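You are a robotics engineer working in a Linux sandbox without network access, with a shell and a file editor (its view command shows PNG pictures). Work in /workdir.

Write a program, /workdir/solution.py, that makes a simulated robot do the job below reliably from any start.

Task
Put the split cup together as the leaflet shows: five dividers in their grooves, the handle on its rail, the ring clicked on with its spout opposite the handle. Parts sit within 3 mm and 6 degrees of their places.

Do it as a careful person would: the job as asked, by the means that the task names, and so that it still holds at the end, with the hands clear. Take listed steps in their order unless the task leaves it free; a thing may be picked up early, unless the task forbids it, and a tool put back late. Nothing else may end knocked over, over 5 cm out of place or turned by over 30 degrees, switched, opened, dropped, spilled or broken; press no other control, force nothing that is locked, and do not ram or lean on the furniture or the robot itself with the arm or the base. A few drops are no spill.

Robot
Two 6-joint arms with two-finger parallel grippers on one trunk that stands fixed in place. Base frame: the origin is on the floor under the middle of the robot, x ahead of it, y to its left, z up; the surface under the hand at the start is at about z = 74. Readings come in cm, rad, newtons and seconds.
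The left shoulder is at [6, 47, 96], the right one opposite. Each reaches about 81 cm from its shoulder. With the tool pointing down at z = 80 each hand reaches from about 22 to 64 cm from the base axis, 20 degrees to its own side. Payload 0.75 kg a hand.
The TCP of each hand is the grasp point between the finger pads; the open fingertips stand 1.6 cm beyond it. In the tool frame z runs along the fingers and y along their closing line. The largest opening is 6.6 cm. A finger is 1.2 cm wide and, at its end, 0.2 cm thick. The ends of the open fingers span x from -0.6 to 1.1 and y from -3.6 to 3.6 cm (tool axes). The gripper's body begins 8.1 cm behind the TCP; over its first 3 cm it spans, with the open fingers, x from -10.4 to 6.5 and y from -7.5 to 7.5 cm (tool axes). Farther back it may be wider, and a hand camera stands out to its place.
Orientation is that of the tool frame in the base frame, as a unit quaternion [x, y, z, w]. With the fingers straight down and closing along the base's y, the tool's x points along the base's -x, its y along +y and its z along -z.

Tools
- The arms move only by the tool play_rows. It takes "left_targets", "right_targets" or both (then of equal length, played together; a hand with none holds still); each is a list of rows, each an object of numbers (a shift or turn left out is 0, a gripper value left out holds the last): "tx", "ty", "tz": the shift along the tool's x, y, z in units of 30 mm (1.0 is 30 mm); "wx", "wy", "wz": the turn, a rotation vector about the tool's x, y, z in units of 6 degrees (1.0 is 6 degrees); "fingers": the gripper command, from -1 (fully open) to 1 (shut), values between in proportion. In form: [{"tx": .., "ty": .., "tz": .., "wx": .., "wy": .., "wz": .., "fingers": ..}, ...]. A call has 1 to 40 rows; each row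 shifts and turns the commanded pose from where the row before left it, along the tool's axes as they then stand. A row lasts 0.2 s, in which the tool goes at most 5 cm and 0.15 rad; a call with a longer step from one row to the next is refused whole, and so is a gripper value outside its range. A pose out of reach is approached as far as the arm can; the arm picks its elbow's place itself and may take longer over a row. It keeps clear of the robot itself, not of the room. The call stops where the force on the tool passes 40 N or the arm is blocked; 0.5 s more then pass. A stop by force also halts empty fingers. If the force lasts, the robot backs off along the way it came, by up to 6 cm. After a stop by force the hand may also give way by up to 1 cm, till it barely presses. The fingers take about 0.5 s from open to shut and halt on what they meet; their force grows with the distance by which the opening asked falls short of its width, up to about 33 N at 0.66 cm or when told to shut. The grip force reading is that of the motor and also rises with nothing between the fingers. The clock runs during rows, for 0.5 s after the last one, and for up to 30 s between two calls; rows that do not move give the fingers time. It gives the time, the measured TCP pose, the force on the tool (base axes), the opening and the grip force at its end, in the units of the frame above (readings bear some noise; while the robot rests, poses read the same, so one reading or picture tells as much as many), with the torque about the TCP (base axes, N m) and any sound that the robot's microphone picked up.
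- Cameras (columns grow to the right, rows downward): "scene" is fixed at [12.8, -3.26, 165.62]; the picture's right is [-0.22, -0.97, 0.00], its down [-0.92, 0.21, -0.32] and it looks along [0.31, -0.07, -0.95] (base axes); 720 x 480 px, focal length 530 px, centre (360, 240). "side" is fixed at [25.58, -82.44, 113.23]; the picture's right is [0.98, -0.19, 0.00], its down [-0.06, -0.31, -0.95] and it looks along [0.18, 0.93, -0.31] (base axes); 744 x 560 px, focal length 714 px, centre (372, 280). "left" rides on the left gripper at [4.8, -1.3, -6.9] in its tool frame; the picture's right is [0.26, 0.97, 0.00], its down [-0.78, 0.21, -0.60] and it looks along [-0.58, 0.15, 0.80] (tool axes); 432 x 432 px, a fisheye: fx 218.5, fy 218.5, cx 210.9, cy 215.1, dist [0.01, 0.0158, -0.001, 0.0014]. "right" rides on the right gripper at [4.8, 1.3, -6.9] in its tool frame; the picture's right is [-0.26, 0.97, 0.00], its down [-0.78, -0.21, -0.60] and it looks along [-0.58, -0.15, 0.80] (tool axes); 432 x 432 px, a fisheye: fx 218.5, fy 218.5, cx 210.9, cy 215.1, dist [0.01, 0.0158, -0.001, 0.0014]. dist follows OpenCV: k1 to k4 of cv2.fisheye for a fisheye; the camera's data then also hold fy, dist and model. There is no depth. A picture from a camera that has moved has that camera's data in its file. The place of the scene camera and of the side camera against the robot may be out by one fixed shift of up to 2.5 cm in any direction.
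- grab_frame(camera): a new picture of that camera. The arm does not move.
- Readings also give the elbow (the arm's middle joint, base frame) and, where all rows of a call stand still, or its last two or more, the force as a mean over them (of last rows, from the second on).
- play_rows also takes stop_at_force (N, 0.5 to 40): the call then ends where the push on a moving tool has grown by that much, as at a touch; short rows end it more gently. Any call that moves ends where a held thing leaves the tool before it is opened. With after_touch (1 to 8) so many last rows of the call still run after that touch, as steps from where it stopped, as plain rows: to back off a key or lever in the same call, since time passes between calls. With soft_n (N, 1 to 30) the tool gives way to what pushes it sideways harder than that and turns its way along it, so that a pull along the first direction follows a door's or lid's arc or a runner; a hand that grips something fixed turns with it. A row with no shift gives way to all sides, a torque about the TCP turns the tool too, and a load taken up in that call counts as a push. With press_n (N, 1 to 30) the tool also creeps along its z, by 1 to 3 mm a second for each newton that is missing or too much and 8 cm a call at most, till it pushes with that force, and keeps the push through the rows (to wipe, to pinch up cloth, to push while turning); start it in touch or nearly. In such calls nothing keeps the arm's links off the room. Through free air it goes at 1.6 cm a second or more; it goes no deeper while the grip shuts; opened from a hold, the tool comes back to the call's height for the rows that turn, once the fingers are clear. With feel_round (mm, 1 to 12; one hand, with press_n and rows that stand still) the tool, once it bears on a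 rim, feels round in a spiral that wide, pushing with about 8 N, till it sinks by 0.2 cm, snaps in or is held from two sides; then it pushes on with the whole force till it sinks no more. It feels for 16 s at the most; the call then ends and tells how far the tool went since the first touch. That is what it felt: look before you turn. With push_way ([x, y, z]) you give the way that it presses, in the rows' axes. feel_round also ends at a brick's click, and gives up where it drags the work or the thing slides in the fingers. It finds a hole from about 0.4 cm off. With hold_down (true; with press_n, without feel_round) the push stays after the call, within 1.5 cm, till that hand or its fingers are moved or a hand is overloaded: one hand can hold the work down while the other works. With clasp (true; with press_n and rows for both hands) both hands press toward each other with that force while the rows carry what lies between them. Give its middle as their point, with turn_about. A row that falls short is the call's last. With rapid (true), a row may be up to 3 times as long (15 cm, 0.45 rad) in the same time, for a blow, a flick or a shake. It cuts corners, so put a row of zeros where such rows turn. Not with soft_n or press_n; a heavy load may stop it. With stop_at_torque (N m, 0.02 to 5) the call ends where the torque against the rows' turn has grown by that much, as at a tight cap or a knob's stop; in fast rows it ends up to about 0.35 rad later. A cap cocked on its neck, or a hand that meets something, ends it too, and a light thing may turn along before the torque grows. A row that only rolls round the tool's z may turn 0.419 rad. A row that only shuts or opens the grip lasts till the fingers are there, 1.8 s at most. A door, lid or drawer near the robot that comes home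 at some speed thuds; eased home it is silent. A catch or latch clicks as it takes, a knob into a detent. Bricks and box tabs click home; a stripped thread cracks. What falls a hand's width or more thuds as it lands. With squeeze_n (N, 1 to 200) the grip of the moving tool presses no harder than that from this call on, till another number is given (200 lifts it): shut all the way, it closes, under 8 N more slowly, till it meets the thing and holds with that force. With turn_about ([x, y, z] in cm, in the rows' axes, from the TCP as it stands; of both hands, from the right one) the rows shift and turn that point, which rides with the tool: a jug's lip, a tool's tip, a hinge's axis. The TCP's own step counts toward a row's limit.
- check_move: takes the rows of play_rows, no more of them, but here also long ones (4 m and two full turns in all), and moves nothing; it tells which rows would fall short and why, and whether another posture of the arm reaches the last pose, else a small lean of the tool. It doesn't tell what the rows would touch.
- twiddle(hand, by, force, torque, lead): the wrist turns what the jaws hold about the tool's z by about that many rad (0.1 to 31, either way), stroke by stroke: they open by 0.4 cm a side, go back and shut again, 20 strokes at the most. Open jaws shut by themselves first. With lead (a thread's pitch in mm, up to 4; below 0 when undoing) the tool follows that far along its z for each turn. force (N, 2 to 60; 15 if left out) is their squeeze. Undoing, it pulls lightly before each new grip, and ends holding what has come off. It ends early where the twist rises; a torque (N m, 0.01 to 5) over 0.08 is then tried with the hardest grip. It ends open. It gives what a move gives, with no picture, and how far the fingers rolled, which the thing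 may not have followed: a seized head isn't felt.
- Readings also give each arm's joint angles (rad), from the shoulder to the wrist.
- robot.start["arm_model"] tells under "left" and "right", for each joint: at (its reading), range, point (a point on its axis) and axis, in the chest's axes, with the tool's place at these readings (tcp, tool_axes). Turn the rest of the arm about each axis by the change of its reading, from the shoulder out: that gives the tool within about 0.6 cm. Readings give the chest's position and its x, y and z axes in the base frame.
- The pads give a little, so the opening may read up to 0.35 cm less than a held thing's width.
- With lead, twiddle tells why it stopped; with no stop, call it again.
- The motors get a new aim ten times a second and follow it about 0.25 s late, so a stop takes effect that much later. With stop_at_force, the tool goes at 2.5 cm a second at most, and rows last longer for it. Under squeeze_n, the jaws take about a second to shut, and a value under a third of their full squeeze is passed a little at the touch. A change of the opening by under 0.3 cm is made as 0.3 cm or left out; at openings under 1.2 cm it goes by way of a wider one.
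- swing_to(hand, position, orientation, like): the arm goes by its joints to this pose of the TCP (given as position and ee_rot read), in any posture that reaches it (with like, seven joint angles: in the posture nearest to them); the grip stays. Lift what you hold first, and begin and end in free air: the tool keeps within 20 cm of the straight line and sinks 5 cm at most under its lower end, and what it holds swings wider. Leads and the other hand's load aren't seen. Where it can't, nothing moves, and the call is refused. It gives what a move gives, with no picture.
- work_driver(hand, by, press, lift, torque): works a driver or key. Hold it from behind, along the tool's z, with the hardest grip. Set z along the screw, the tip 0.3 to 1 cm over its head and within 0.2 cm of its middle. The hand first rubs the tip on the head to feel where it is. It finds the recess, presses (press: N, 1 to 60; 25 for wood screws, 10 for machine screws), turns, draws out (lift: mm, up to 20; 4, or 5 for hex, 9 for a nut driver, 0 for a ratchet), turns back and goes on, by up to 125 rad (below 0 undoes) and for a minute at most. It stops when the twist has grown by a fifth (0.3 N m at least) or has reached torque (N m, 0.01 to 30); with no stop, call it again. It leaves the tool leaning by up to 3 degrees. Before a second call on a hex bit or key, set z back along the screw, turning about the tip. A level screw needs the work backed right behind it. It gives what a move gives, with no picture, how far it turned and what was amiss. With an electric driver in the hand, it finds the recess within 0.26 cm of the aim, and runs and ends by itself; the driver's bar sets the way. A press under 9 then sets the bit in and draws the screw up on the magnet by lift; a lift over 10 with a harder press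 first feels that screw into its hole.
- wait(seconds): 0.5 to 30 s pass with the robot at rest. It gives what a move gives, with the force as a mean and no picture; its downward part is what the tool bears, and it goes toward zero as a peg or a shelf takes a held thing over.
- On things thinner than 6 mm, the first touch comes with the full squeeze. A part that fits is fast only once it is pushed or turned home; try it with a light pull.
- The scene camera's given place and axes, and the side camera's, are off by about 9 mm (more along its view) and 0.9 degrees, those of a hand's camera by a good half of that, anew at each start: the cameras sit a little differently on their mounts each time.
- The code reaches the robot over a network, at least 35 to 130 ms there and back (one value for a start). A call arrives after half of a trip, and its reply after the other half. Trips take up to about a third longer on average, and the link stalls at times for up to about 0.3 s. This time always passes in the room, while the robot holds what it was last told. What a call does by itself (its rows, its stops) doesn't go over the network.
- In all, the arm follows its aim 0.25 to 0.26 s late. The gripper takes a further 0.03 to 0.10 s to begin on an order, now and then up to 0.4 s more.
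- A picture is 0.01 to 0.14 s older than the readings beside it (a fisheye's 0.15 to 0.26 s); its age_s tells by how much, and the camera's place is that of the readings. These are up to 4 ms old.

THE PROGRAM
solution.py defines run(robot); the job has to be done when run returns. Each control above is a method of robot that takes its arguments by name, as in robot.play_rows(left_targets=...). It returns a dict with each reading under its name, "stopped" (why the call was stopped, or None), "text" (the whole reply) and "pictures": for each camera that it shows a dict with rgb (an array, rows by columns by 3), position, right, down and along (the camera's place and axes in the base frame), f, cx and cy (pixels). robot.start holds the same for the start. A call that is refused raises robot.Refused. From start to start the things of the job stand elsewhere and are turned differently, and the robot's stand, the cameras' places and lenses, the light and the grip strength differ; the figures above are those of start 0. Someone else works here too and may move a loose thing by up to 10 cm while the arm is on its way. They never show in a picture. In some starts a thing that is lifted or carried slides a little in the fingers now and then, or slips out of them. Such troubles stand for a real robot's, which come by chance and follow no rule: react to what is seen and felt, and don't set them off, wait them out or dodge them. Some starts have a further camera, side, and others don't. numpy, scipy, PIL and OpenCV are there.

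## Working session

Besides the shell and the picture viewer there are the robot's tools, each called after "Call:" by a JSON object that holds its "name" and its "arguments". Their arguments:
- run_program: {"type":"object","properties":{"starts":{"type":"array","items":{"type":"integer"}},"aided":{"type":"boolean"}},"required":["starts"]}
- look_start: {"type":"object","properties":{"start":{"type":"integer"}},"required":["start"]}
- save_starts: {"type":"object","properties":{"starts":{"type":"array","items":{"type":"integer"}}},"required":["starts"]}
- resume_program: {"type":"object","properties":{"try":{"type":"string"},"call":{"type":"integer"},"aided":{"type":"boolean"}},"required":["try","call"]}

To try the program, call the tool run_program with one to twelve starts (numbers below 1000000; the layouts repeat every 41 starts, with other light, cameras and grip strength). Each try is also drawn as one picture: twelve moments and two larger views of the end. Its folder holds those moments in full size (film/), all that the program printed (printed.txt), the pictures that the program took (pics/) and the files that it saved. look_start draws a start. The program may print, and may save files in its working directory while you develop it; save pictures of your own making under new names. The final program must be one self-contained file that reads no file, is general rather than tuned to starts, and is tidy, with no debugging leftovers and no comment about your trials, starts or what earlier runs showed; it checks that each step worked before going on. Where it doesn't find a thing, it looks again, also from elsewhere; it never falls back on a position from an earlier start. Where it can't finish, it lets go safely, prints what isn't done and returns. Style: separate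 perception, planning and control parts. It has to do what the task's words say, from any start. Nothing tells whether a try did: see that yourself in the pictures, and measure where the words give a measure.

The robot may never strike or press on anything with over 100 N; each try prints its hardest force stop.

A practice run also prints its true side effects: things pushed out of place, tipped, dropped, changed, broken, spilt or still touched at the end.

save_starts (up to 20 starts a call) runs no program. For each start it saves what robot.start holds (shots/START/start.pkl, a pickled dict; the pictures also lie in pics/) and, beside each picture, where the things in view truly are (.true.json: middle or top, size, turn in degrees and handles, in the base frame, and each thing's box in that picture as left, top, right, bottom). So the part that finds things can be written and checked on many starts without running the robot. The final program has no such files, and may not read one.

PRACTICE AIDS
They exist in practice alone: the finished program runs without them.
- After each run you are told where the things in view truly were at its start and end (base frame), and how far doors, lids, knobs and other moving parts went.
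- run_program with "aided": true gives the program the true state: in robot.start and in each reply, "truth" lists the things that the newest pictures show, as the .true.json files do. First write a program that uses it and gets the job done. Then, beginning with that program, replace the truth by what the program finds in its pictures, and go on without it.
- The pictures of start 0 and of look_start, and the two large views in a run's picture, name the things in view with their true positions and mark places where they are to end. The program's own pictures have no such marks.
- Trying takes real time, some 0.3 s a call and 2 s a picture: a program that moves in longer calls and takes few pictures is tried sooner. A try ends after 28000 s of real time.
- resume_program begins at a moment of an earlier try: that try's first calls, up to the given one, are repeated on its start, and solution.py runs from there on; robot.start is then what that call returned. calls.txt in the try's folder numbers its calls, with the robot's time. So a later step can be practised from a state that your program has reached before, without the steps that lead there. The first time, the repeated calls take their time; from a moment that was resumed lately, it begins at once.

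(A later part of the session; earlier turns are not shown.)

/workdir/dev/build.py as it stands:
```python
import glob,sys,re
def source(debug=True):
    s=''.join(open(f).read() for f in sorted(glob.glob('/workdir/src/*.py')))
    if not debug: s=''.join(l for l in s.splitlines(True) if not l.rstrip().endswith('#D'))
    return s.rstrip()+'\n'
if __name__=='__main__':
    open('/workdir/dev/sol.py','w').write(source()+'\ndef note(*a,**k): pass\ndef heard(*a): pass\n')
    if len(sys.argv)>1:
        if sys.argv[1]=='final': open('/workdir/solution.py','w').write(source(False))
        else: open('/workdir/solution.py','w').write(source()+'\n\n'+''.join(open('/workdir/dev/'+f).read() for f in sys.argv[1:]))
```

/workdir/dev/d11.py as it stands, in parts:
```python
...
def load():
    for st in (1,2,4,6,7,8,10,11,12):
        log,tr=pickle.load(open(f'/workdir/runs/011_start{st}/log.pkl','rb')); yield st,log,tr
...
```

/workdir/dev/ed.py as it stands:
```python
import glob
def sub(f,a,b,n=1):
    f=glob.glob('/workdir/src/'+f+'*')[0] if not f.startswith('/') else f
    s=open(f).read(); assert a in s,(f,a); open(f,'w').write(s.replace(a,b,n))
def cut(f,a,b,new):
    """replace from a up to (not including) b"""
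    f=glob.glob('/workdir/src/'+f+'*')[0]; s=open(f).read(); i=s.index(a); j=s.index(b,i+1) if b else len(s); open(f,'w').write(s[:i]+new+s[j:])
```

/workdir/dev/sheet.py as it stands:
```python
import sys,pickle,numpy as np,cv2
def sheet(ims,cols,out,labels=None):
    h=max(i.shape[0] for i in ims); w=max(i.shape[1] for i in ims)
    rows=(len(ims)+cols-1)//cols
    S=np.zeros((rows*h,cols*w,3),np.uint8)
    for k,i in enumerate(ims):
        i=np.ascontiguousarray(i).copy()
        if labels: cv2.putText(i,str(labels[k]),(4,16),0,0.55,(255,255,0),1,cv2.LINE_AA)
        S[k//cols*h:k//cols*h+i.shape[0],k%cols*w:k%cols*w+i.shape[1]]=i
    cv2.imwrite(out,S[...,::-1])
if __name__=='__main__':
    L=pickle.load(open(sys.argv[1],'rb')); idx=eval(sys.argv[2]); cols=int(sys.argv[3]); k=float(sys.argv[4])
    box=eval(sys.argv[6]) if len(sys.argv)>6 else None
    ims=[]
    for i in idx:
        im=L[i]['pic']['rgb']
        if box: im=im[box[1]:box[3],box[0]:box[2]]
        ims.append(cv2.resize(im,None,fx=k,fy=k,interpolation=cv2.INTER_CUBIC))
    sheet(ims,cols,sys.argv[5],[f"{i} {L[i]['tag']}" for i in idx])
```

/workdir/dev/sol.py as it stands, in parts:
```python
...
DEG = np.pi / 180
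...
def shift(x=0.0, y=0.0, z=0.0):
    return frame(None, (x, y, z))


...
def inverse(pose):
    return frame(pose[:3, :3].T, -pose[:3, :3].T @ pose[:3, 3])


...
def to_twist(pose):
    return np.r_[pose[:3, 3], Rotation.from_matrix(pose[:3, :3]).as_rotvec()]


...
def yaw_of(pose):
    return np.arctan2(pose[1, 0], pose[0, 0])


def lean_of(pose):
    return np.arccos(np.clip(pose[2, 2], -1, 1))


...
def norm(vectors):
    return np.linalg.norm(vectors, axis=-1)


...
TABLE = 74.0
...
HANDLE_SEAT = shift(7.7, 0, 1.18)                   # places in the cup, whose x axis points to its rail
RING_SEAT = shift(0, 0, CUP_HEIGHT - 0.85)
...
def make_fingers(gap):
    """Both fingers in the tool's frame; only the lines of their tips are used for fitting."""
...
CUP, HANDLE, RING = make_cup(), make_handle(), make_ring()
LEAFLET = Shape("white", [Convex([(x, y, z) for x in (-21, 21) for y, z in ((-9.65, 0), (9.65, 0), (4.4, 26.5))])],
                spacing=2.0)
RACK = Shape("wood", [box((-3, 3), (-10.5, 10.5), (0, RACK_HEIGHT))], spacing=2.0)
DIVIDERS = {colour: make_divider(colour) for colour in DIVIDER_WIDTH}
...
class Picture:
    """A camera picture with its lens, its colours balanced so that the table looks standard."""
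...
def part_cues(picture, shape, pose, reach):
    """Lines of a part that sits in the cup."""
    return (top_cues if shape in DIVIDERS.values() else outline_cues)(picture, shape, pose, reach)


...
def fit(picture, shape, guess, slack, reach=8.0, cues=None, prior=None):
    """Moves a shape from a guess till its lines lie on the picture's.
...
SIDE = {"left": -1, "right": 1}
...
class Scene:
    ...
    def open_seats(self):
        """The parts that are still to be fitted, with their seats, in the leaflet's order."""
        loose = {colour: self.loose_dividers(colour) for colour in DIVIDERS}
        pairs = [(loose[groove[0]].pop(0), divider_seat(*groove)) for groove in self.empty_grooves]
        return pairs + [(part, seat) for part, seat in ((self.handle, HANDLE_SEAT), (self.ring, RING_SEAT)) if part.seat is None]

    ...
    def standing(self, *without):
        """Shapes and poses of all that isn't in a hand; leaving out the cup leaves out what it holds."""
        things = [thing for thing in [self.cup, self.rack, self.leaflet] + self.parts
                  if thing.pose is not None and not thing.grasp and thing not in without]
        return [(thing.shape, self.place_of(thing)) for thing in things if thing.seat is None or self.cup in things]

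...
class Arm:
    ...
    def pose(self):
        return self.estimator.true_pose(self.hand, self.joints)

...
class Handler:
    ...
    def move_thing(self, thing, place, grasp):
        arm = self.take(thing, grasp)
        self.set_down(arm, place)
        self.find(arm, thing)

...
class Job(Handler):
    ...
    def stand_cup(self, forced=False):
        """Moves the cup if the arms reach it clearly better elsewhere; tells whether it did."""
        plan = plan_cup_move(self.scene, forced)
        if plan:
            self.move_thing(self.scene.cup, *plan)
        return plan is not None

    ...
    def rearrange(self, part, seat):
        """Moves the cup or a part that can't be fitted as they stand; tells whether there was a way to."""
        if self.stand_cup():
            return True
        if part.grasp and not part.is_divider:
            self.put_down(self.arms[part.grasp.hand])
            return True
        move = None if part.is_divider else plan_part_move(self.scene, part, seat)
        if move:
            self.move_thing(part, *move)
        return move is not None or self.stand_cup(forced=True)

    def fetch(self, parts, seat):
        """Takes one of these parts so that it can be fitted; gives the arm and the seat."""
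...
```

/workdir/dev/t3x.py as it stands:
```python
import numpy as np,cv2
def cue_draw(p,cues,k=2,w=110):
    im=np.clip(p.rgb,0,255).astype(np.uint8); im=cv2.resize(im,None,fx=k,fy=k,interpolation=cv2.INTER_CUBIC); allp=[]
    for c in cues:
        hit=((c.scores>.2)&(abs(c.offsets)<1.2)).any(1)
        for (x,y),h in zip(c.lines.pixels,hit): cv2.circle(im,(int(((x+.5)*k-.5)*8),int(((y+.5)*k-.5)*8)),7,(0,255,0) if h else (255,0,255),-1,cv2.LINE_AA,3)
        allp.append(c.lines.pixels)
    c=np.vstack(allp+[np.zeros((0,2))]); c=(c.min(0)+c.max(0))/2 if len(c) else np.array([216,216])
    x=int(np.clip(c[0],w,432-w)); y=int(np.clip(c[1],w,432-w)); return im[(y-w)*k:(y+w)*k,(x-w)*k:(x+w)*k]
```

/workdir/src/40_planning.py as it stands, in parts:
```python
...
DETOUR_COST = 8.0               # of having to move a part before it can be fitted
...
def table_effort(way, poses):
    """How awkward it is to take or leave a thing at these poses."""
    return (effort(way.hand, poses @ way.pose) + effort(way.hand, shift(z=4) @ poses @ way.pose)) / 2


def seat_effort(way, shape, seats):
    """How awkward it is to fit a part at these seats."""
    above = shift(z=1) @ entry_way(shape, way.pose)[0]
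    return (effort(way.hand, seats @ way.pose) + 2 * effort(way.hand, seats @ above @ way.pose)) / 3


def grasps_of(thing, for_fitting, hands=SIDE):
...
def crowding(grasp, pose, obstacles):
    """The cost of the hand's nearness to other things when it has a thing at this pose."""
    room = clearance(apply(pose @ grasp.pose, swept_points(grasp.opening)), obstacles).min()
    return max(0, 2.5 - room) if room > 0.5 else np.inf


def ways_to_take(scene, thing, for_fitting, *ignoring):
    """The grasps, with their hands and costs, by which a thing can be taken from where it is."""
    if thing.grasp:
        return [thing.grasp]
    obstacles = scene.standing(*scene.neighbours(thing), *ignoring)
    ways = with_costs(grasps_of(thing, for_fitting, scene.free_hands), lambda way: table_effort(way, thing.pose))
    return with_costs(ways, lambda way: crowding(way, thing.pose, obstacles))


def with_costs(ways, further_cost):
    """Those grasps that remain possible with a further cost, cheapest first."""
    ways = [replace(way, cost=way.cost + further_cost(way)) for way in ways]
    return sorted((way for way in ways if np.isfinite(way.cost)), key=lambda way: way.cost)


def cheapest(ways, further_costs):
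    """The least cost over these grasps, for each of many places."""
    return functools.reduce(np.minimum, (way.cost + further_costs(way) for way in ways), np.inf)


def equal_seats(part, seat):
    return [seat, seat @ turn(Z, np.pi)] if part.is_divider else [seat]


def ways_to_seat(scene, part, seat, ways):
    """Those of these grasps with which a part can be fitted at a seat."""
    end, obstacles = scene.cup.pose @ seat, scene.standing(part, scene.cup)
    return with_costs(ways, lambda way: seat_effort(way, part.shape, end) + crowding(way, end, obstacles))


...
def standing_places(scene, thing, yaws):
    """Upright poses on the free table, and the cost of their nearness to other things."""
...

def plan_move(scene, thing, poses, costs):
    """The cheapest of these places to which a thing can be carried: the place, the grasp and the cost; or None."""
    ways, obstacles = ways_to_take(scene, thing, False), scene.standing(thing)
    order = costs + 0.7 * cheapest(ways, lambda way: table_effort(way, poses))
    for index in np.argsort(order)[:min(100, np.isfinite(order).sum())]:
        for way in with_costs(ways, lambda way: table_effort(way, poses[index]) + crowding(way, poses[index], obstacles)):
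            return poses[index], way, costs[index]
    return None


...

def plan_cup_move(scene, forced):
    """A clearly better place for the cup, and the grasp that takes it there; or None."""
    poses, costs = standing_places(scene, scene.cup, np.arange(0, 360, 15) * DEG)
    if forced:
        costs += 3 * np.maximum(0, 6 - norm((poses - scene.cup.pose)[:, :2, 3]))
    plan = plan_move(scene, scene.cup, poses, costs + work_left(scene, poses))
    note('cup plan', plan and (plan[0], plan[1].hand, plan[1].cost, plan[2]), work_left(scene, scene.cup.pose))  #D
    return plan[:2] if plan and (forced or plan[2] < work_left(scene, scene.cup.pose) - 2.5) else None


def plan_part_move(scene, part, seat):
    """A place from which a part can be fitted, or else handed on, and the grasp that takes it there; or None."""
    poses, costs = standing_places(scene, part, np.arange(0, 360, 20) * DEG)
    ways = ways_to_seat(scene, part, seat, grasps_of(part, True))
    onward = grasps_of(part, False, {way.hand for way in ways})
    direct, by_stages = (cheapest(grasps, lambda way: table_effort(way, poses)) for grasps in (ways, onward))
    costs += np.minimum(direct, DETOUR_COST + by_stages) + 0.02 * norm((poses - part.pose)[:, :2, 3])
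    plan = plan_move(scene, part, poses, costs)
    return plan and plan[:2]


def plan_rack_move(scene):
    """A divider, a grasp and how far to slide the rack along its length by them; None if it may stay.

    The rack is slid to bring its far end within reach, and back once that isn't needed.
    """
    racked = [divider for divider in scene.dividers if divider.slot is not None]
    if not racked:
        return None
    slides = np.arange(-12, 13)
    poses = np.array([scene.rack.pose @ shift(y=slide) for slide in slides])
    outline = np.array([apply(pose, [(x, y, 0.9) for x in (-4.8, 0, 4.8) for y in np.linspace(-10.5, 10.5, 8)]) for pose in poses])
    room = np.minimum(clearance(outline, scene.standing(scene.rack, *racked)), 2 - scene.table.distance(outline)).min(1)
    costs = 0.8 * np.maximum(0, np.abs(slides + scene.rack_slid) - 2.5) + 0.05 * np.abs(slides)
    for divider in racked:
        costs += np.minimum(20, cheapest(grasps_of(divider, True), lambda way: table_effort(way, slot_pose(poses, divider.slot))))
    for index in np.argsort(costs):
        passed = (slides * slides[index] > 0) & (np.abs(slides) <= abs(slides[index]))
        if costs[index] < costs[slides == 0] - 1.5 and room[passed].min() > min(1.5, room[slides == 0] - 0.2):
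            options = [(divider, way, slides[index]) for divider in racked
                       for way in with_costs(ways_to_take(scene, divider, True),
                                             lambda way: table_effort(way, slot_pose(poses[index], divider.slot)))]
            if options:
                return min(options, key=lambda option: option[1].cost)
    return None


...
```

```bash
cd /workdir/dev; cat > e.py <<'EOF'
from ed import *
cut('40','def plan_move','def plan_cup_move','''def ways_at(ways, pose, obstacles):
    """Those of these grasps with which a thing can be taken from, or left at, a pose."""
    return with_costs(with_costs(ways, lambda way: table_effort(way, pose)), lambda way: crowding(way, pose, obstacles))


def plan_move(scene, thing, poses, costs, next_ways=None):
    """The cheapest of these places to which a thing can be carried: the place, the grasp and the cost; or None.

    next_ways: grasps of which one must be possible there afterwards.
    """
    ways, obstacles = ways_to_take(scene, thing, False), scene.standing(thing)
    order = costs + 0.7 * cheapest(ways, lambda way: table_effort(way, poses))
    for index in np.argsort(order)[:min(100, np.isfinite(order).sum())]:
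        possible = ways_at(ways, poses[index], obstacles)
        if possible and (next_ways is None or ways_at(next_ways, poses[index], obstacles)):
            return poses[index], possible[0], costs[index]
    return None


def work_left(scene, cup_poses):
    """How hard the remaining parts are to fit with the cup at each of these poses; the next one counts most."""
    total, weight = 0, 2.0
    for part, seat in scene.open_seats():
        def seating(way):
            return np.min([seat_effort(way, part.shape, cup_poses @ turned) for turned in equal_seats(part, seat)], axis=0)

        cost = cheapest(ways_to_take(scene, part, True, scene.cup), seating)
        if not part.is_divider and not part.grasp:
            movers = {way.hand for way in ways_to_take(scene, part, False, scene.cup)}
            for hand in SIDE:
                detours = 1 if hand in movers else 2
                cost = np.minimum(cost, detours * DETOUR_COST + cheapest(grasps_of(part, True, [hand]), seating))
        total, weight = total + weight * np.minimum(cost, 3 * DETOUR_COST) * (0.4 if part.is_divider else 1), 1.0
    return total


''')
cut('40','def plan_part_move','def plan_rack_move','''def plan_part_move(scene, part, seat):
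    """A place from which a part can be fitted, or else taken by the other hand, and the grasp that takes it there; or None."""
    poses, costs = standing_places(scene, part, np.arange(0, 360, 20) * DEG)
    costs += 0.02 * norm((poses - part.pose)[:, :2, 3])
    fitting = ways_to_seat(scene, part, seat, grasps_of(part, True))
    for ways in (fitting, grasps_of(part, False, {way.hand for way in fitting})):
        plan = plan_move(scene, part, poses, costs + cheapest(ways, lambda way: table_effort(way, poses)), ways)
        if plan:
            return plan[:2]
    return None


''')
sub('40','''    ways = with_costs(grasps_of(thing, for_fitting, scene.free_hands), lambda way: table_effort(way, thing.pose))
    return with_costs(ways, lambda way: crowding(way, thing.pose, obstacles))
''','''    return ways_at(grasps_of(thing, for_fitting, scene.free_hands), thing.pose, obstacles)
''')
s=open('/workdir/src/40_planning.py').read()
i=s.index('def ways_at'); j=s.index('def plan_move'); block=s[i:j]; s=s[:i]+s[j:]
s=s.replace('def ways_to_take',block+'def ways_to_take',1); open('/workdir/src/40_planning.py','w').write(s)
sub('60','''        if move:
            self.move_thing(part, *move)
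        return move is not None or self.stand_cup(forced=True)
''','''        if move:
            self.move_thing(part, *move)
            return True
        return bool(ways_to_take(self.scene, part, False, self.scene.cup)) and self.stand_cup(forced=True)
''')
EOF
python3 e.py; python3 build.py h_log.py; (timeout 570 python3 fake.py '[2,8,11,20,38,24,30,36]' 'range(0,7)' > /tmp/a.txt) & (timeout 570 python3 fake.py 'range(40)' '[0,7]' > /tmp/b.txt); wait; cat /tmp/a.txt /tmp/b.txt
```

```text
38 1 False moved handle cR*0.5 bL2.3 yR0.8 yL1.7 rR0.9 rL2.1 the handle can't be brought to the cup [38.0, -8.0] -44 13s
38 2 False moved handle cR*0.5 bL2.0 yR0.8 yL1.3 rR0.9 rL2.0 the handle can't be brought to the cup [38.0, -8.0] -42 14s
bad 2
bad 0
```

```bash
cd /workdir/dev; show(){ awk -v a=$2 -v b=$3 '{c=substr($1,2)+0; if(c>=a&&c<=b) print}' ../runs/$1/log.txt | grep -v "locate cup\|approach" | cut -c1-130; echo; }; show 021_start9 143 170 | head -32; show 021_start8 37 62 | head -24;  show 021_start11 33 46; show 021_start10 58 75 | head -20
```

```text
c143 shut yellow divider 0.12 0.01 <0.02 0.12 0.02 | -0.2 -0.2 0.1>
c148    TRUTH yellow divider (34.0, -10.9, 90.7, -13.0, 4, 86.5, 95.0)
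c148    TRUTH divider rack (35.7, 7.1, 75.1, -75.0, 0, 74.0, 76.2)
c148 grip yellow divider [sup 0.85 n 94] (4.53 0.04 6.72 yaw -179.9 lean 143.2) #41
c151    TRUTH yellow divider (34.5, -9.7, 88.1, -11.0, 6, 83.7, 92.5)
c151 grip yellow divider [sup 0.85 n 94] (4.53 0.04 6.69 yaw -179.9 lean 143.1) #43
c155    TRUTH yellow divider (34.5, -9.7, 87.9, -11.0, 7, 83.5, 92.4)
c155 grip yellow divider [sup 0.85 n 95] (4.53 0.04 6.68 yaw -179.9 lean 143.1) #45
c155 hover [0.06, 0.01] -0.07
c158    TRUTH split cup (35.8, -8.0, 78.3, -8.0, 0, 74.0, 82.5)
c158    TRUTH blue divider (35.1, -7.9, 78.4, 171.0, 0, 74.5, 82.4)
c158    TRUTH yellow divider (34.9, -9.9, 86.0, -11.0, 3, 81.9, 90.2)
c158    TRUTH yellow divider (35.3, -6.3, 78.5, 171.0, 0, 74.5, 82.4)
c158 grip yellow divider [sup 0.74 n 78] (4.90 0.09 6.16 yaw -179.2 lean 138.1) #47
c158 entered 1.91 <0.02 -0.35 2.19 | -0.9 3.2 -1.2> [0.03, 0.44]
c162    TRUTH split cup (35.5, -7.9, 78.2, -7.0, 0, 74.0, 82.5)
c162    TRUTH blue divider (34.8, -7.8, 78.4, 173.0, 0, 74.5, 82.4)
c162    TRUTH yellow divider (35.0, -9.6, 90.8, -10.0, 8, 86.3, 95.3)
c162    TRUTH yellow divider (35.0, -6.1, 78.4, 173.0, 0, 74.5, 82.4)
c162 grip yellow divider [sup 0.68 n 76] (4.80 0.06 6.22 yaw -179.5 lean 138.7) #49
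c165    TRUTH yellow divider (34.8, -9.5, 88.1, -9.0, 9, 83.5, 92.7)
c165 grip yellow divider [sup 0.75 n 85] (4.77 0.05 6.22 yaw -179.5 lean 138.9) #51
c170    TRUTH yellow divider (34.7, -9.5, 87.9, -9.0, 9, 83.4, 92.5)
c170 grip yellow divider [sup 0.74 n 84] (4.78 0.05 6.21 yaw -179.5 lean 138.9) #53
c170 hover [0.06, 0.03] 0.08

c37 shut blue divider 0.11 0.02 <-0.06 0.06 0.15 | -0.2 0.3 0.2>
c42    TRUTH blue divider (37.2, -0.9, 90.6, 8.0, 4, 86.4, 94.9)
c42    TRUTH yellow divider (49.8, 14.3, 78.5, -82.0, 3, 74.6, 82.5)
c42    TRUTH yellow divider (33.0, 11.8, 78.5, -82.0, 0, 74.6, 82.5)
c42    TRUTH red divider (37.2, 12.4, 78.5, -81.0, 0, 74.6, 82.5)
c42    TRUTH red divider (45.5, 13.7, 78.5, -82.0, 0, 74.6, 82.5)
c42    TRUTH divider rack (41.3, 13.1, 75.1, -82.0, 0, 74.0, 76.2)
c42 grip blue divider [sup 0.84 n 79] (2.83 0.02 7.31 yaw -180.0 lean 158.1) #8
c45    TRUTH blue divider (36.3, -0.7, 88.8, 10.0, 5, 84.4, 93.1)
c45 grip blue divider [sup 0.85 n 80] (2.80 0.03 7.30 yaw -180.0 lean 158.3) #10
c51    TRUTH blue divider (36.4, -0.6, 87.4, 10.0, 5, 83.1, 91.8)
c51 grip blue divider [sup 0.89 n 85] (2.90 0.08 8.37 yaw -179.7 lean 159.3) #12
c51 hover [0.29, 0.03] -0.85
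c57    TRUTH blue divider (36.1, -0.4, 88.1, 11.0, 7, 83.6, 92.6)
c57 grip blue divider [sup 0.85 n 80] (2.89 0.08 8.37 yaw -179.7 lean 159.3) #14
c57 hover [0.19, 0.33] -0.20

c33 shut cup 0.28 -0.11 <0.01 0.08 -0.12 | -0.2 -0.3 -0.0>
c36    TRUTH split cup (52.6, 5.9, 81.2, 110.0, 1, 76.9, 85.6)
c36 grip cup [sup 0.66 n 87] (2.23 4.96 8.08 yaw 0.0 lean 165.0) #7
c39    TRUTH split cup (40.7, 11.0, 81.4, -90.0, 20, 75.4, 87.4)
c39 grip cup [sup 0.86 n 106] (-0.17 4.96 9.03 yaw 0.0 lean 176.2) #8
c40 set down 0.33 74.11
c44    TRUTH split cup (40.2, 9.8, 78.2, -91.0, 0, 74.0, 82.5)

c58 shut blue divider 0.11 0.05 <0.19 0.03 0.05 | -0.3 0.2 -0.4>
c63    TRUTH blue divider (32.2, -4.7, 90.4, -65.0, 7, 85.9, 94.9)
c63    TRUTH yellow divider (45.9, 8.3, 78.5, -109.0, 1, 74.6, 82.5)
c63    TRUTH yellow divider (30.0, 13.7, 78.5, -109.0, 2, 74.6, 82.5)
c63    TRUTH red divider (33.8, 12.4, 78.5, -109.0, 2, 74.6, 82.5)
c63 grip blue divider [sup 0.94 n 90] (3.01 0.02 7.16 yaw -180.0 lean 157.9) #13
c66    TRUTH blue divider (31.8, -4.7, 88.1, -66.0, 7, 83.6, 92.5)
c66 grip blue divider [sup 0.90 n 86] (2.97 0.03 7.15 yaw -179.9 lean 158.1) #15
c71    TRUTH blue divider (32.1, -4.6, 87.9, -65.0, 7, 83.4, 92.4)
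c71 grip blue divider [sup 0.96 n 92] (2.97 0.04 7.15 yaw -179.9 lean 158.2) #17
c71 hover [0.0, 0.03] 0.10
c74    TRUTH split cup (32.0, -4.7, 78.3, 117.0, 0, 74.0, 82.5)
c74    TRUTH blue divider (32.1, -5.1, 86.1, -65.0, 4, 81.9, 90.4)
c74 grip blue divider [sup 0.91 n 86] (3.59 0.03 6.76 yaw -179.8 lean 151.5) #19
c74 entered 2.22 <-0.52 -0.08 2.35 | -0.3 4.0 -2.2> [0.54, 0.27]
```

```bash
cd /workdir/dev; cat > ent.py <<'EOF'
import sys,glob,re,ast
import numpy as np
tot={};hov={}
for d in sorted(glob.glob('/workdir/runs/'+sys.argv[1])):
    L=open(d+'/log.txt').read().splitlines(); part=None; n=0
    for i,l in enumerate(L):
        m=re.match(r'c\d+ grip (\w+)',l)
        if m: part=m.group(1)
        if ' hover ' in l: n+=1; last=l
        if ' entered ' in l:
            hov.setdefault(part,[]).append(n); n=0
            nxt=[x for x in L[i+1:i+12] if 'TRUTH' not in x]
            ok=nxt and (' down ' in nxt[0] or 'snap' in ' '.join(nxt[:2]) or 'held back' in nxt[0])
            t=tot.setdefault(part,[0,0]); t[0]+=1; t[1]+=not ok
            if not ok: print(d[-11:],part,last,'|',l)
print(tot); print({k:np.bincount(v).tolist() for k,v in hov.items()})
EOF
python3 ent.py '021*'
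```

```text
021_start10 blue c71 hover [0.0, 0.03] 0.10 | c74 entered 2.22 <-0.52 -0.08 2.35 | -0.3 4.0 -2.2> [0.54, 0.27]
/021_start9 yellow c155 hover [0.06, 0.01] -0.07 | c158 entered 1.91 <0.02 -0.35 2.19 | -0.9 3.2 -1.2> [0.03, 0.44]
/021_start9 yellow c170 hover [0.06, 0.03] 0.08 | c173 entered 1.97 <-0.02 -0.09 2.07 | -1.1 6.3 -1.1> [0.05, 0.18]
/021_start9 yellow c185 hover [0.03, 0.04] 0.04 | c188 entered 1.38 <1.48 -0.10 0.89 | -1.3 0.4 -1.6> [1.48, 0.23]
{'blue': [13, 1], 'yellow': [27, 3], 'red': [24, 0], 'handle': [12, 0], 'ring': [12, 0]}
{'blue': [0, 11, 1, 0, 1], 'yellow': [0, 21, 6], 'red': [0, 21, 3], 'handle': [0, 7, 5], 'ring': [0, 11, 1]}
```

```bash
cd /workdir/dev; show(){ awk -v a=$2 -v b=$3 '{c=substr($1,2)+0; if(c>=a&&c<=b) print}' ../runs/$1/log.txt | grep -v "approach\|TRUTH blue" | cut -c1-130; echo; }; show 021_start9 104 135 | grep "TRUTH\|hover\|entered\|locate cup"; show 021_start9 151 210; cat show.py | head -20
```

```text
c111    TRUTH yellow divider (44.0, 9.3, 78.5, -75.0, 2, 74.6, 82.5)
c111    TRUTH yellow divider (35.1, -6.7, 90.6, 168.0, 8, 86.1, 95.2)
c111    TRUTH red divider (31.6, 6.0, 78.5, -75.0, 2, 74.6, 82.5)
c111    TRUTH red divider (39.7, 8.2, 78.5, -75.0, 2, 74.6, 82.5)
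c111    TRUTH divider rack (35.8, 7.1, 75.1, -75.0, 0, 74.0, 76.2)
c111 locate cup [sup 0.96 n 176] #29
c114    TRUTH yellow divider (35.6, -6.4, 88.5, 168.0, 8, 84.0, 93.1)
c114 locate cup [sup 0.95 n 189] #31
c120    TRUTH yellow divider (35.3, -6.7, 87.6, 168.0, 8, 83.1, 92.2)
c120 locate cup [sup 0.92 n 184] #33
c120 hover [0.03, 0.12] -0.09
c124    TRUTH yellow divider (35.3, -6.6, 87.8, 169.0, 8, 83.3, 92.3)
c124 locate cup [sup 0.93 n 185] #35
c124 hover [0.03, 0.02] 0.07
c127    TRUTH split cup (35.5, -8.2, 78.2, -11.0, 0, 74.0, 82.5)
c127    TRUTH yellow divider (35.1, -6.4, 83.6, 169.0, 0, 79.6, 87.5)
c127 locate cup [sup 0.77 n 153] #37
c127 entered -0.15 <0.04 0.06 -0.18 | -0.1 -0.3 -0.2> [0.04, 0.07]
c132    TRUTH split cup (35.5, -8.1, 78.2, -11.0, 0, 74.0, 82.5)
c132    TRUTH yellow divider (35.1, -6.3, 78.4, 169.0, 0, 74.5, 82.4)
c132 locate cup [sup 0.81 n 184] #38
c151    TRUTH yellow divider (34.5, -9.7, 88.1, -11.0, 6, 83.7, 92.5)
c151 grip yellow divider [sup 0.85 n 94] (4.53 0.04 6.69 yaw -179.9 lean 143.1) #43
c151 locate cup [sup 0.93 n 234] #44
c155    TRUTH yellow divider (34.5, -9.7, 87.9, -11.0, 7, 83.5, 92.4)
c155 grip yellow divider [sup 0.85 n 95] (4.53 0.04 6.68 yaw -179.9 lean 143.1) #45
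c155 locate cup [sup 0.92 n 230] #46
c155 hover [0.06, 0.01] -0.07
c158    TRUTH split cup (35.8, -8.0, 78.3, -8.0, 0, 74.0, 82.5)
c158    TRUTH yellow divider (34.9, -9.9, 86.0, -11.0, 3, 81.9, 90.2)
c158    TRUTH yellow divider (35.3, -6.3, 78.5, 171.0, 0, 74.5, 82.4)
c158 grip yellow divider [sup 0.74 n 78] (4.90 0.09 6.16 yaw -179.2 lean 138.1) #47
c158 locate cup [sup 0.88 n 221] #48
c158 entered 1.91 <0.02 -0.35 2.19 | -0.9 3.2 -1.2> [0.03, 0.44]
c162    TRUTH split cup (35.5, -7.9, 78.2, -7.0, 0, 74.0, 82.5)
c162    TRUTH yellow divider (35.0, -9.6, 90.8, -10.0, 8, 86.3, 95.3)
c162    TRUTH yellow divider (35.0, -6.1, 78.4, 173.0, 0, 74.5, 82.4)
c162 grip yellow divider [sup 0.68 n 76] (4.80 0.06 6.22 yaw -179.5 lean 138.7) #49
c162 locate cup [sup 0.95 n 200] #50
c165    TRUTH yellow divider (34.8, -9.5, 88.1, -9.0, 9, 83.5, 92.7)
c165 grip yellow divider [sup 0.75 n 85] (4.77 0.05 6.22 yaw -179.5 lean 138.9) #51
c165 locate cup [sup 0.95 n 217] #52
c170    TRUTH yellow divider (34.7, -9.5, 87.9, -9.0, 9, 83.4, 92.5)
c170 grip yellow divider [sup 0.74 n 84] (4.78 0.05 6.21 yaw -179.5 lean 138.9) #53
c170 locate cup [sup 0.92 n 210] #54
c170 hover [0.06, 0.03] 0.08
c173    TRUTH split cup (35.8, -8.1, 78.3, -7.0, 0, 74.0, 82.5)
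c173    TRUTH yellow divider (34.8, -9.7, 85.9, -8.0, 7, 81.4, 90.4)
c173    TRUTH yellow divider (35.3, -6.4, 78.5, 173.0, 0, 74.5, 82.4)
c173 grip yellow divider [sup 0.60 n 59] (5.20 0.04 5.72 yaw -178.3 lean 131.2) #55
c173 locate cup [sup 0.85 n 199] #56
c173 entered 1.97 <-0.02 -0.09 2.07 | -1.1 6.3 -1.1> [0.05, 0.18]
c177    TRUTH split cup (35.5, -8.1, 78.2, -9.0, 0, 74.0, 82.5)
c177    TRUTH yellow divider (34.3, -9.5, 90.4, -7.0, 9, 85.8, 95.0)
c177    TRUTH yellow divider (35.1, -6.3, 78.4, 171.0, 0, 74.5, 82.4)
c177 grip yellow divider [sup 0.66 n 70] (5.17 0.04 5.73 yaw -178.4 lean 131.3) #57
c177 locate cup [sup 0.95 n 193] #58
c180    TRUTH yellow divider (34.6, -9.8, 88.8, -8.0, 9, 84.2, 93.4)
c180 grip yellow divider [sup 0.61 n 65] (5.17 0.04 5.73 yaw -178.5 lean 131.3) #59
c180 locate cup [sup 0.96 n 201] #60
c185    TRUTH yellow divider (34.5, -9.7, 87.9, -8.0, 9, 83.3, 92.5)
c185 grip yellow divider [sup 0.66 n 69] (5.19 0.04 5.73 yaw -178.5 lean 131.2) #61
c185 locate cup [sup 0.94 n 205] #62
c185 hover [0.03, 0.04] 0.04
c188    TRUTH split cup (35.2, -8.3, 78.8, -9.0, 6, 73.9, 83.6)
c188    TRUTH yellow divider (34.3, -9.9, 85.4, -7.0, 14, 80.5, 90.2)
c188    TRUTH yellow divider (34.7, -6.6, 78.9, 171.0, 6, 74.6, 83.3)
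c188 grip yellow divider [sup 0.50 n 48] (6.74 0.01 4.31 yaw 179.9 lean 113.9) #63
c188 locate cup [sup 0.86 n 174] #64
c188 entered 1.38 <1.48 -0.10 0.89 | -1.3 0.4 -1.6> [1.48, 0.23]
c192    TRUTH split cup (34.4, -7.8, 78.2, -9.0, 0, 74.0, 82.5)
c192    TRUTH yellow divider (32.6, -9.6, 91.2, -6.0, 22, 85.9, 96.5)
c192    TRUTH yellow divider (34.0, -6.0, 78.4, 171.0, 0, 74.5, 82.4)
c192 grip yellow divider [sup 0.65 n 62] (6.39 0.05 4.37 yaw -179.1 lean 117.9) #65
c192 locate cup [sup 0.94 n 177] #66
c195    TRUTH yellow divider (33.8, -9.8, 89.2, -6.0, 8, 84.7, 93.8)
c195 grip yellow divider [sup 0.52 n 49] (6.42 0.06 4.36 yaw -179.1 lean 117.7) #67
c195 locate cup [sup 0.97 n 141] #68
c201    TRUTH yellow divider (33.1, -9.5, 88.4, -9.0, 8, 83.9, 93.0)
c201 grip yellow divider [sup 0.63 n 60] (6.41 0.05 4.36 yaw -179.1 lean 117.7) #69
c201 locate cup [sup 0.93 n 159] #70
c201 hover [0.04, 0.1] 0.26
c204    TRUTH split cup (34.3, -7.8, 78.2, -9.0, 0, 74.0, 82.5)
c204    TRUTH yellow divider (33.3, -9.3, 84.5, -9.0, 1, 80.5, 88.5)
c204    TRUTH yellow divider (33.9, -6.0, 78.4, 171.0, 0, 74.5, 82.4)
c204 grip yellow divider [sup 0.52 n 39] (6.43 0.05 4.36 yaw -179.2 lean 117.7) #71
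c204 locate cup [sup 0.69 n 188] #72
c204 entered 0.16 <0.43 0.10 0.41 | -0.1 -1.7 -0.0> [0.43, 0.1]
c205 down 0.15 [-1.8, 7.3, 2.9]
c209    TRUTH split cup (34.0, -7.5, 78.2, -10.0, 0, 74.0, 82.5)
c209    TRUTH yellow divider (33.1, -9.0, 78.4, -10.0, 0, 74.5, 82.4)
c209    TRUTH yellow divider (33.7, -5.6, 78.4, 170.0, 0, 74.5, 82.4)
c209 locate cup [sup 0.83 n 235] #73

import sys,cv2,glob
from sheet import sheet
d=glob.glob('/workdir/runs/'+sys.argv[1])[0]; idx=eval(sys.argv[2]); k=float(sys.argv[3]) if len(sys.argv)>3 else .6
box=eval(sys.argv[4]) if len(sys.argv)>4 else (120,0,760,640)
ims=[cv2.resize(cv2.imread(f'{d}/v{i:03d}.jpg')[box[1]:box[3],box[0]:box[2],::-1],None,fx=k,fy=k,interpolation=cv2.INTER_AREA) for i in idx]
sheet(ims,min(len(ims),max(1,1600//ims[0].shape[1])),'/workdir/view/a.png',list(idx))
```

```bash
cd /workdir/dev; python3 show.py 021_start9 "(46,48,54,56,62,64)" 1.0 "(170,20,690,500)"
```

```text
(no output)
```

View /workdir/view/a.png

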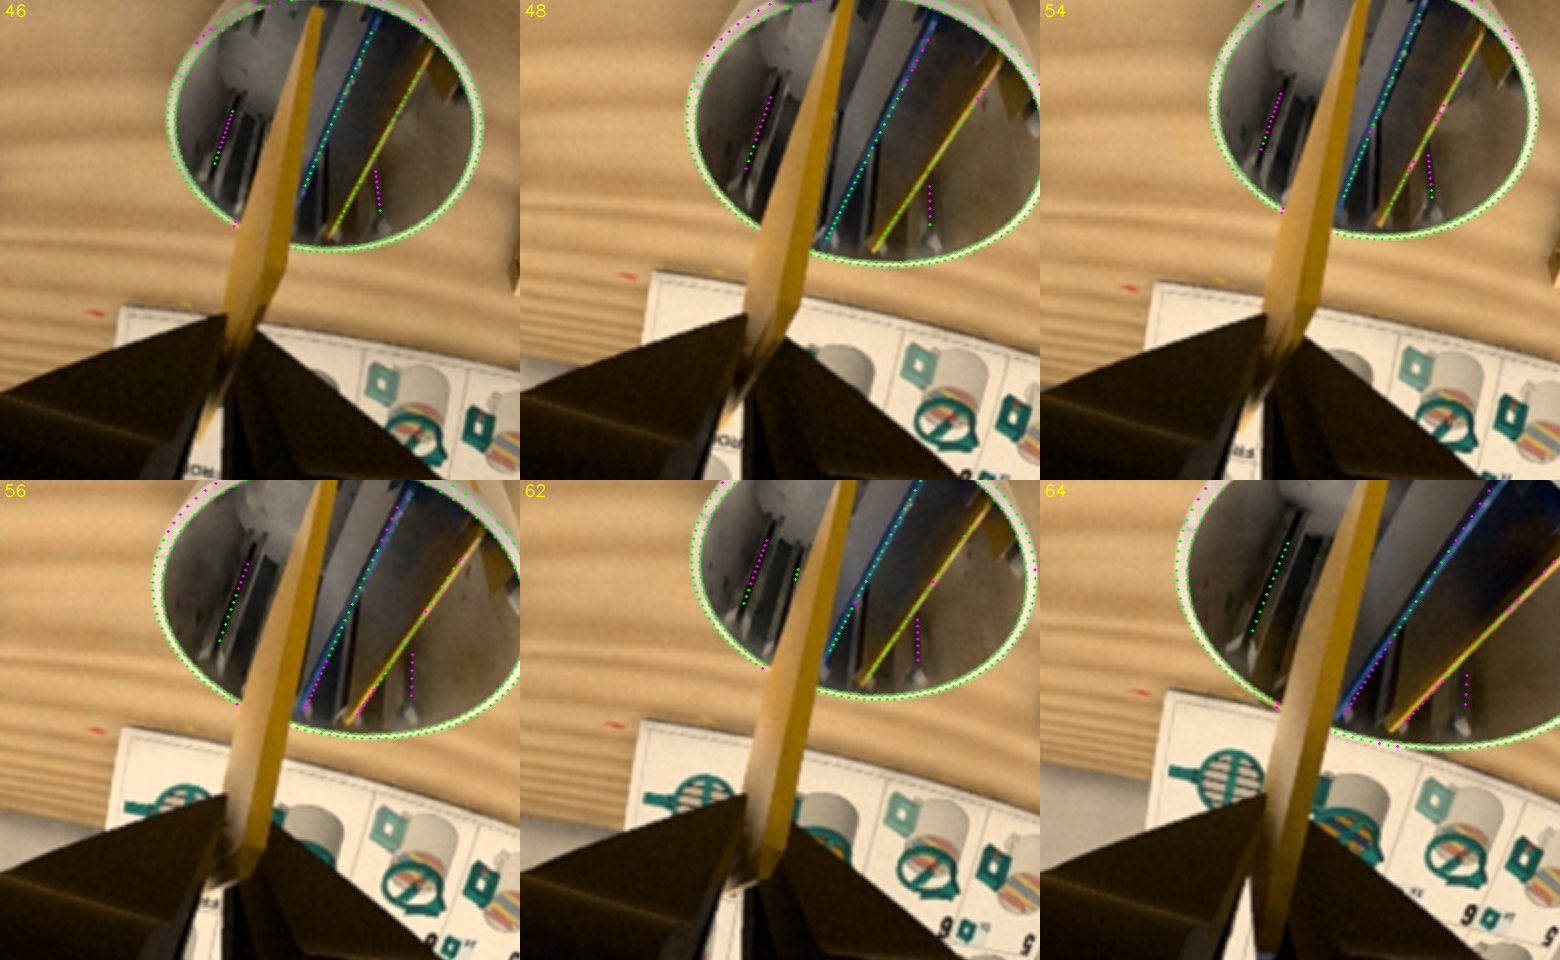

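```bash
cd /workdir/dev; cat cases.py; cat > t11.py <<'EOF'
"""seat checks on recorded pictures"""
import sys,glob,pickle,numpy as np,sol
from sol import *
S={'CUP':CUP,'HANDLE':HANDLE,'RING':RING,'RACK':RACK,'LEAFLET':LEAFLET,**DIVIDERS}
sh=lambda k:S[k] if isinstance(k,str) else make_fingers(min(6.6,max(0,round(k,1))))
for d in sorted(glob.glob('/workdir/runs/'+sys.argv[1])):
    import __main__; __main__.Fit=Fit
    st,REC,C=pickle.load(open(d+'/rec.pkl','rb')); n=0; out=[]
    for c in C:
        if c['shape']=='CUP' and len(c['fitted'])>n:
            old=[k for k,_ in prev] if n else []; n=len(c['fitted'])
            new=[(k,p) for k,p in c['fitted'] if not any(k==k2 and np.allclose(p,p2) for k2,p2 in (prev if old else []))][0]; prev=c['fitted']
            r=REC[c['rec']][1]; cam=r['kw']['camera']; pic=Picture(r['pictures'][cam],c['pose'],c['gains'][cam])
            def go(k,seat,slack):
                pic.blockers=[(sh(a),p) for a,p in c['blockers']]+[(CUP,c['fit'])]+[(sh(a),c['fit']@p) for a,p in c['fitted'] if p is not seat]
                s=sh(k); e=c['fit']@seat
                f=fit(pic,s,e,slack,8,lambda p,pose,reach:part_cues(p,s,pose,reach)); return f,to_twist(inverse(e@shift(*s.pivot))@f.pose@shift(*s.pivot))
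            k,seat=new
            if k in DIVIDERS: f,t=go(k,seat,[.01,.05,.05,.002,.01,.01]); out.append('%s %.2f/%d'%(k[0],f.support,f.count))
            elif k=='HANDLE': f,t=go(k,seat,[.3,.3,.4,.02,.02,.1]); out.append('H %.2f/%d %s %s'%(f.support,f.count,t[:3].round(2),(t[3:]/DEG).round(0)))
            else:
                f,t=go(k,seat,[.4,.4,.4,.05,.05,.1]); hs=[p for a,p in c['fitted'] if a=='HANDLE'][0]; g,u=go('HANDLE',hs,[.4,.4,.4,.02,.02,.1])
                rel=inverse(f.pose@inverse(RING_SEAT))@g.pose; w=c['pose']@f.pose
                out.append('\n   R %.2f/%d z %.2f lean %.1f | H %.2f/%d rel %s az %.1f yaw %.1f'%(f.support,f.count,w[2,3]-TABLE-RING_SEAT[2,3],lean_of(w)/DEG,g.support,g.count,(rel[:3,3]-HANDLE_SEAT[:3,3]).round(2),np.arctan2(rel[1,3],rel[0,3])/DEG,yaw_of(rel)/DEG))
    print(d[-8:],' '.join(out))
EOF
python3 t11.py '021*'
```

```text
import pickle,glob,sys
from sol import *
from t3x import cue_draw
from sheet import sheet
SH=dict(CUP=CUP,HANDLE=HANDLE,RING=RING,RACK=RACK,LEAFLET=LEAFLET,**DIVIDERS)
shp=lambda k:SH[k] if isinstance(k,str) else make_fingers(k)
def cases(pat,pick=lambda c:True):
    for d in sorted(glob.glob('/workdir/runs/'+pat)):
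        try: start,REC,C=pickle.load(open(d+'/rec.pkl','rb'))
        except Exception: continue
        for c in C:
            c['run']=d.split('/')[-1]
            if not pick(c): continue
            (h,data),=REC[c['rec']][1]['pictures'].items()
            p=Picture(data,c['pose'],c['gains'][h]); p.blockers=[(shp(k),P) for k,P in c['blockers']]
            s=shp(c['shape']); parts=[(shp(k),P) for k,P in c['fitted']]
            cues=functools.partial(cup_cues,empty_grooves=c['empty'],parts=parts) if s is CUP else (lambda p,po,r,s=s:outline_cues(p,s,po,r))
            yield c,p,s,cues
1_start0 b 1.00/21 y 0.79/15 y 0.90/19 r 1.00/16 r 1.00/15 H 0.74/90 [ 0.02 -0.02 -0.04] [ 0.  0. -0.] 
   R 0.59/241 z 0.29 lean 1.5 | H 0.02/1 rel [0.02 0.48 0.21] az 3.6 yaw 1.7
_start10 b 1.00/21 y 1.00/16 y 1.00/17 r 1.00/15 r 1.00/13 H 0.90/57 [-0.04  0.01  0.05] [ 0. -0.  0.] 
   R 0.94/376 z 0.29 lean 0.1 | H 0.81/54 rel [-0.03 -0.1  -0.4 ] az -0.8 yaw -1.4
_start11 b 1.00/22 y 1.00/20 y 1.00/20 r 1.00/18 r 1.00/16 H 0.94/118 [ 0.11 -0.03 -0.25] [0. 0. 0.] 
   R 0.94/355 z 0.36 lean 0.5 | H 1.00/60 rel [-0.07  0.11 -0.15] az 0.8 yaw 1.9
_start13 b 1.00/22 y 1.00/21 y 1.00/23 r 1.00/18 r 1.00/17 H 0.89/96 [ 0.01  0.07 -0.04] [ 1.  0. -0.] 
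   R 0.63/250 z 0.41 lean 1.8 | H 0.11/7 rel [0.09 0.69 0.4 ] az 5.1 yaw -2.8
1_start2 b 1.00/28 y 1.00/24 y 1.00/24 r 1.00/18 r 1.00/18 H 0.92/94 [-0.07 -0.01 -0.1 ] [-0.  0.  0.] 
   R 0.96/379 z 0.23 lean 0.7 | H 0.98/55 rel [-0.03  0.15 -0.22] az 1.1 yaw 1.7
_start24 b 1.00/22 y 1.00/19 y 1.00/21 r 1.00/16 r 1.00/16 H 1.00/106 [ 0.07 -0.06 -0.02] [-1.  0.  2.] 
   R 0.92/396 z 0.36 lean 1.0 | H 0.77/60 rel [ 0.05 -0.18 -0.47] az -1.4 yaw -0.7
1_start3 b 1.00/16 y 1.00/20 y 1.00/14 r 1.00/15 r 1.00/11 H 0.86/96 [ 0.14 -0.07 -0.19] [-0.  0.  1.] 
   R 0.91/368 z 0.26 lean 0.8 | H 0.62/45 rel [-0.02 -0.13 -0.37] az -0.9 yaw -0.3
1_start4 b 1.00/20 y 1.00/18 y 1.00/18 r 1.00/15 r 1.00/15 H 0.96/93 [ 0.07  0.01 -0.23] [ 0.  0. -0.] 
   R 0.22/96 z 0.20 lean 1.3 | H 0.02/2 rel [-0.41 -0.18 -0.13] az -1.4 yaw 1.1
1_start6 b 1.00/20 y 1.00/18 y 1.00/18 r 1.00/14 r 1.00/15 H 0.95/123 [ 0.15 -0.02 -0.02] [-0.  0.  1.] 
   R 0.92/303 z 0.34 lean 1.4 | H 0.79/50 rel [ 0.03  0.13 -0.56] az 1.0 yaw -0.0
1_start7 b 1.00/28 y 1.00/18 y 1.00/22 r 1.00/18 r 1.00/18 H 0.96/118 [ 0.04 -0.03 -0.12] [0. 0. 0.] 
   R 0.88/369 z 0.21 lean 0.9 | H 0.85/56 rel [ 0.05 -0.23 -0.24] az -1.7 yaw -0.8
1_start8 b 1.00/22 y 1.00/16 y 0.82/14 r 1.00/17 r 0.89/16 H 0.97/98 [ 0.06 -0.01 -0.13] [-1.  0.  1.] 
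   R 0.92/391 z 0.38 lean 1.1 | H 0.23/15 rel [ 0.62 -0.29  0.33] az -2.0 yaw -1.5
1_start9 b 1.00/19 y 1.00/18 y 1.00/24 r 1.00/14 r 1.00/14 H 0.80/89 [ 0.06 -0.04 -0.09] [-0.  0. -1.] 
   R 0.90/336 z 0.26 lean 0.6 | H 1.00/53 rel [ 0.03 -0.03 -0.3 ] az -0.2 yaw 0.4
```

```bash
cd /workdir/dev; cat > last.py <<'EOF'
import sys,cv2,glob
from sheet import sheet
ds=sum([sorted(glob.glob('/workdir/runs/'+p)) for p in sys.argv[1].split(',')],[])
ims=[cv2.resize(cv2.imread(sorted(glob.glob(d+'/v*.jpg'))[-1])[0:640,110:760,::-1],None,fx=.6,fy=.6,interpolation=cv2.INTER_AREA) for d in ds]
sheet(ims,min(len(ims),4),'/workdir/view/a.png',[d[-7:] for d in ds])
EOF
python3 last.py '021_start0,021_start13,021_start4,021_start8'
```

```text
(no output)
```

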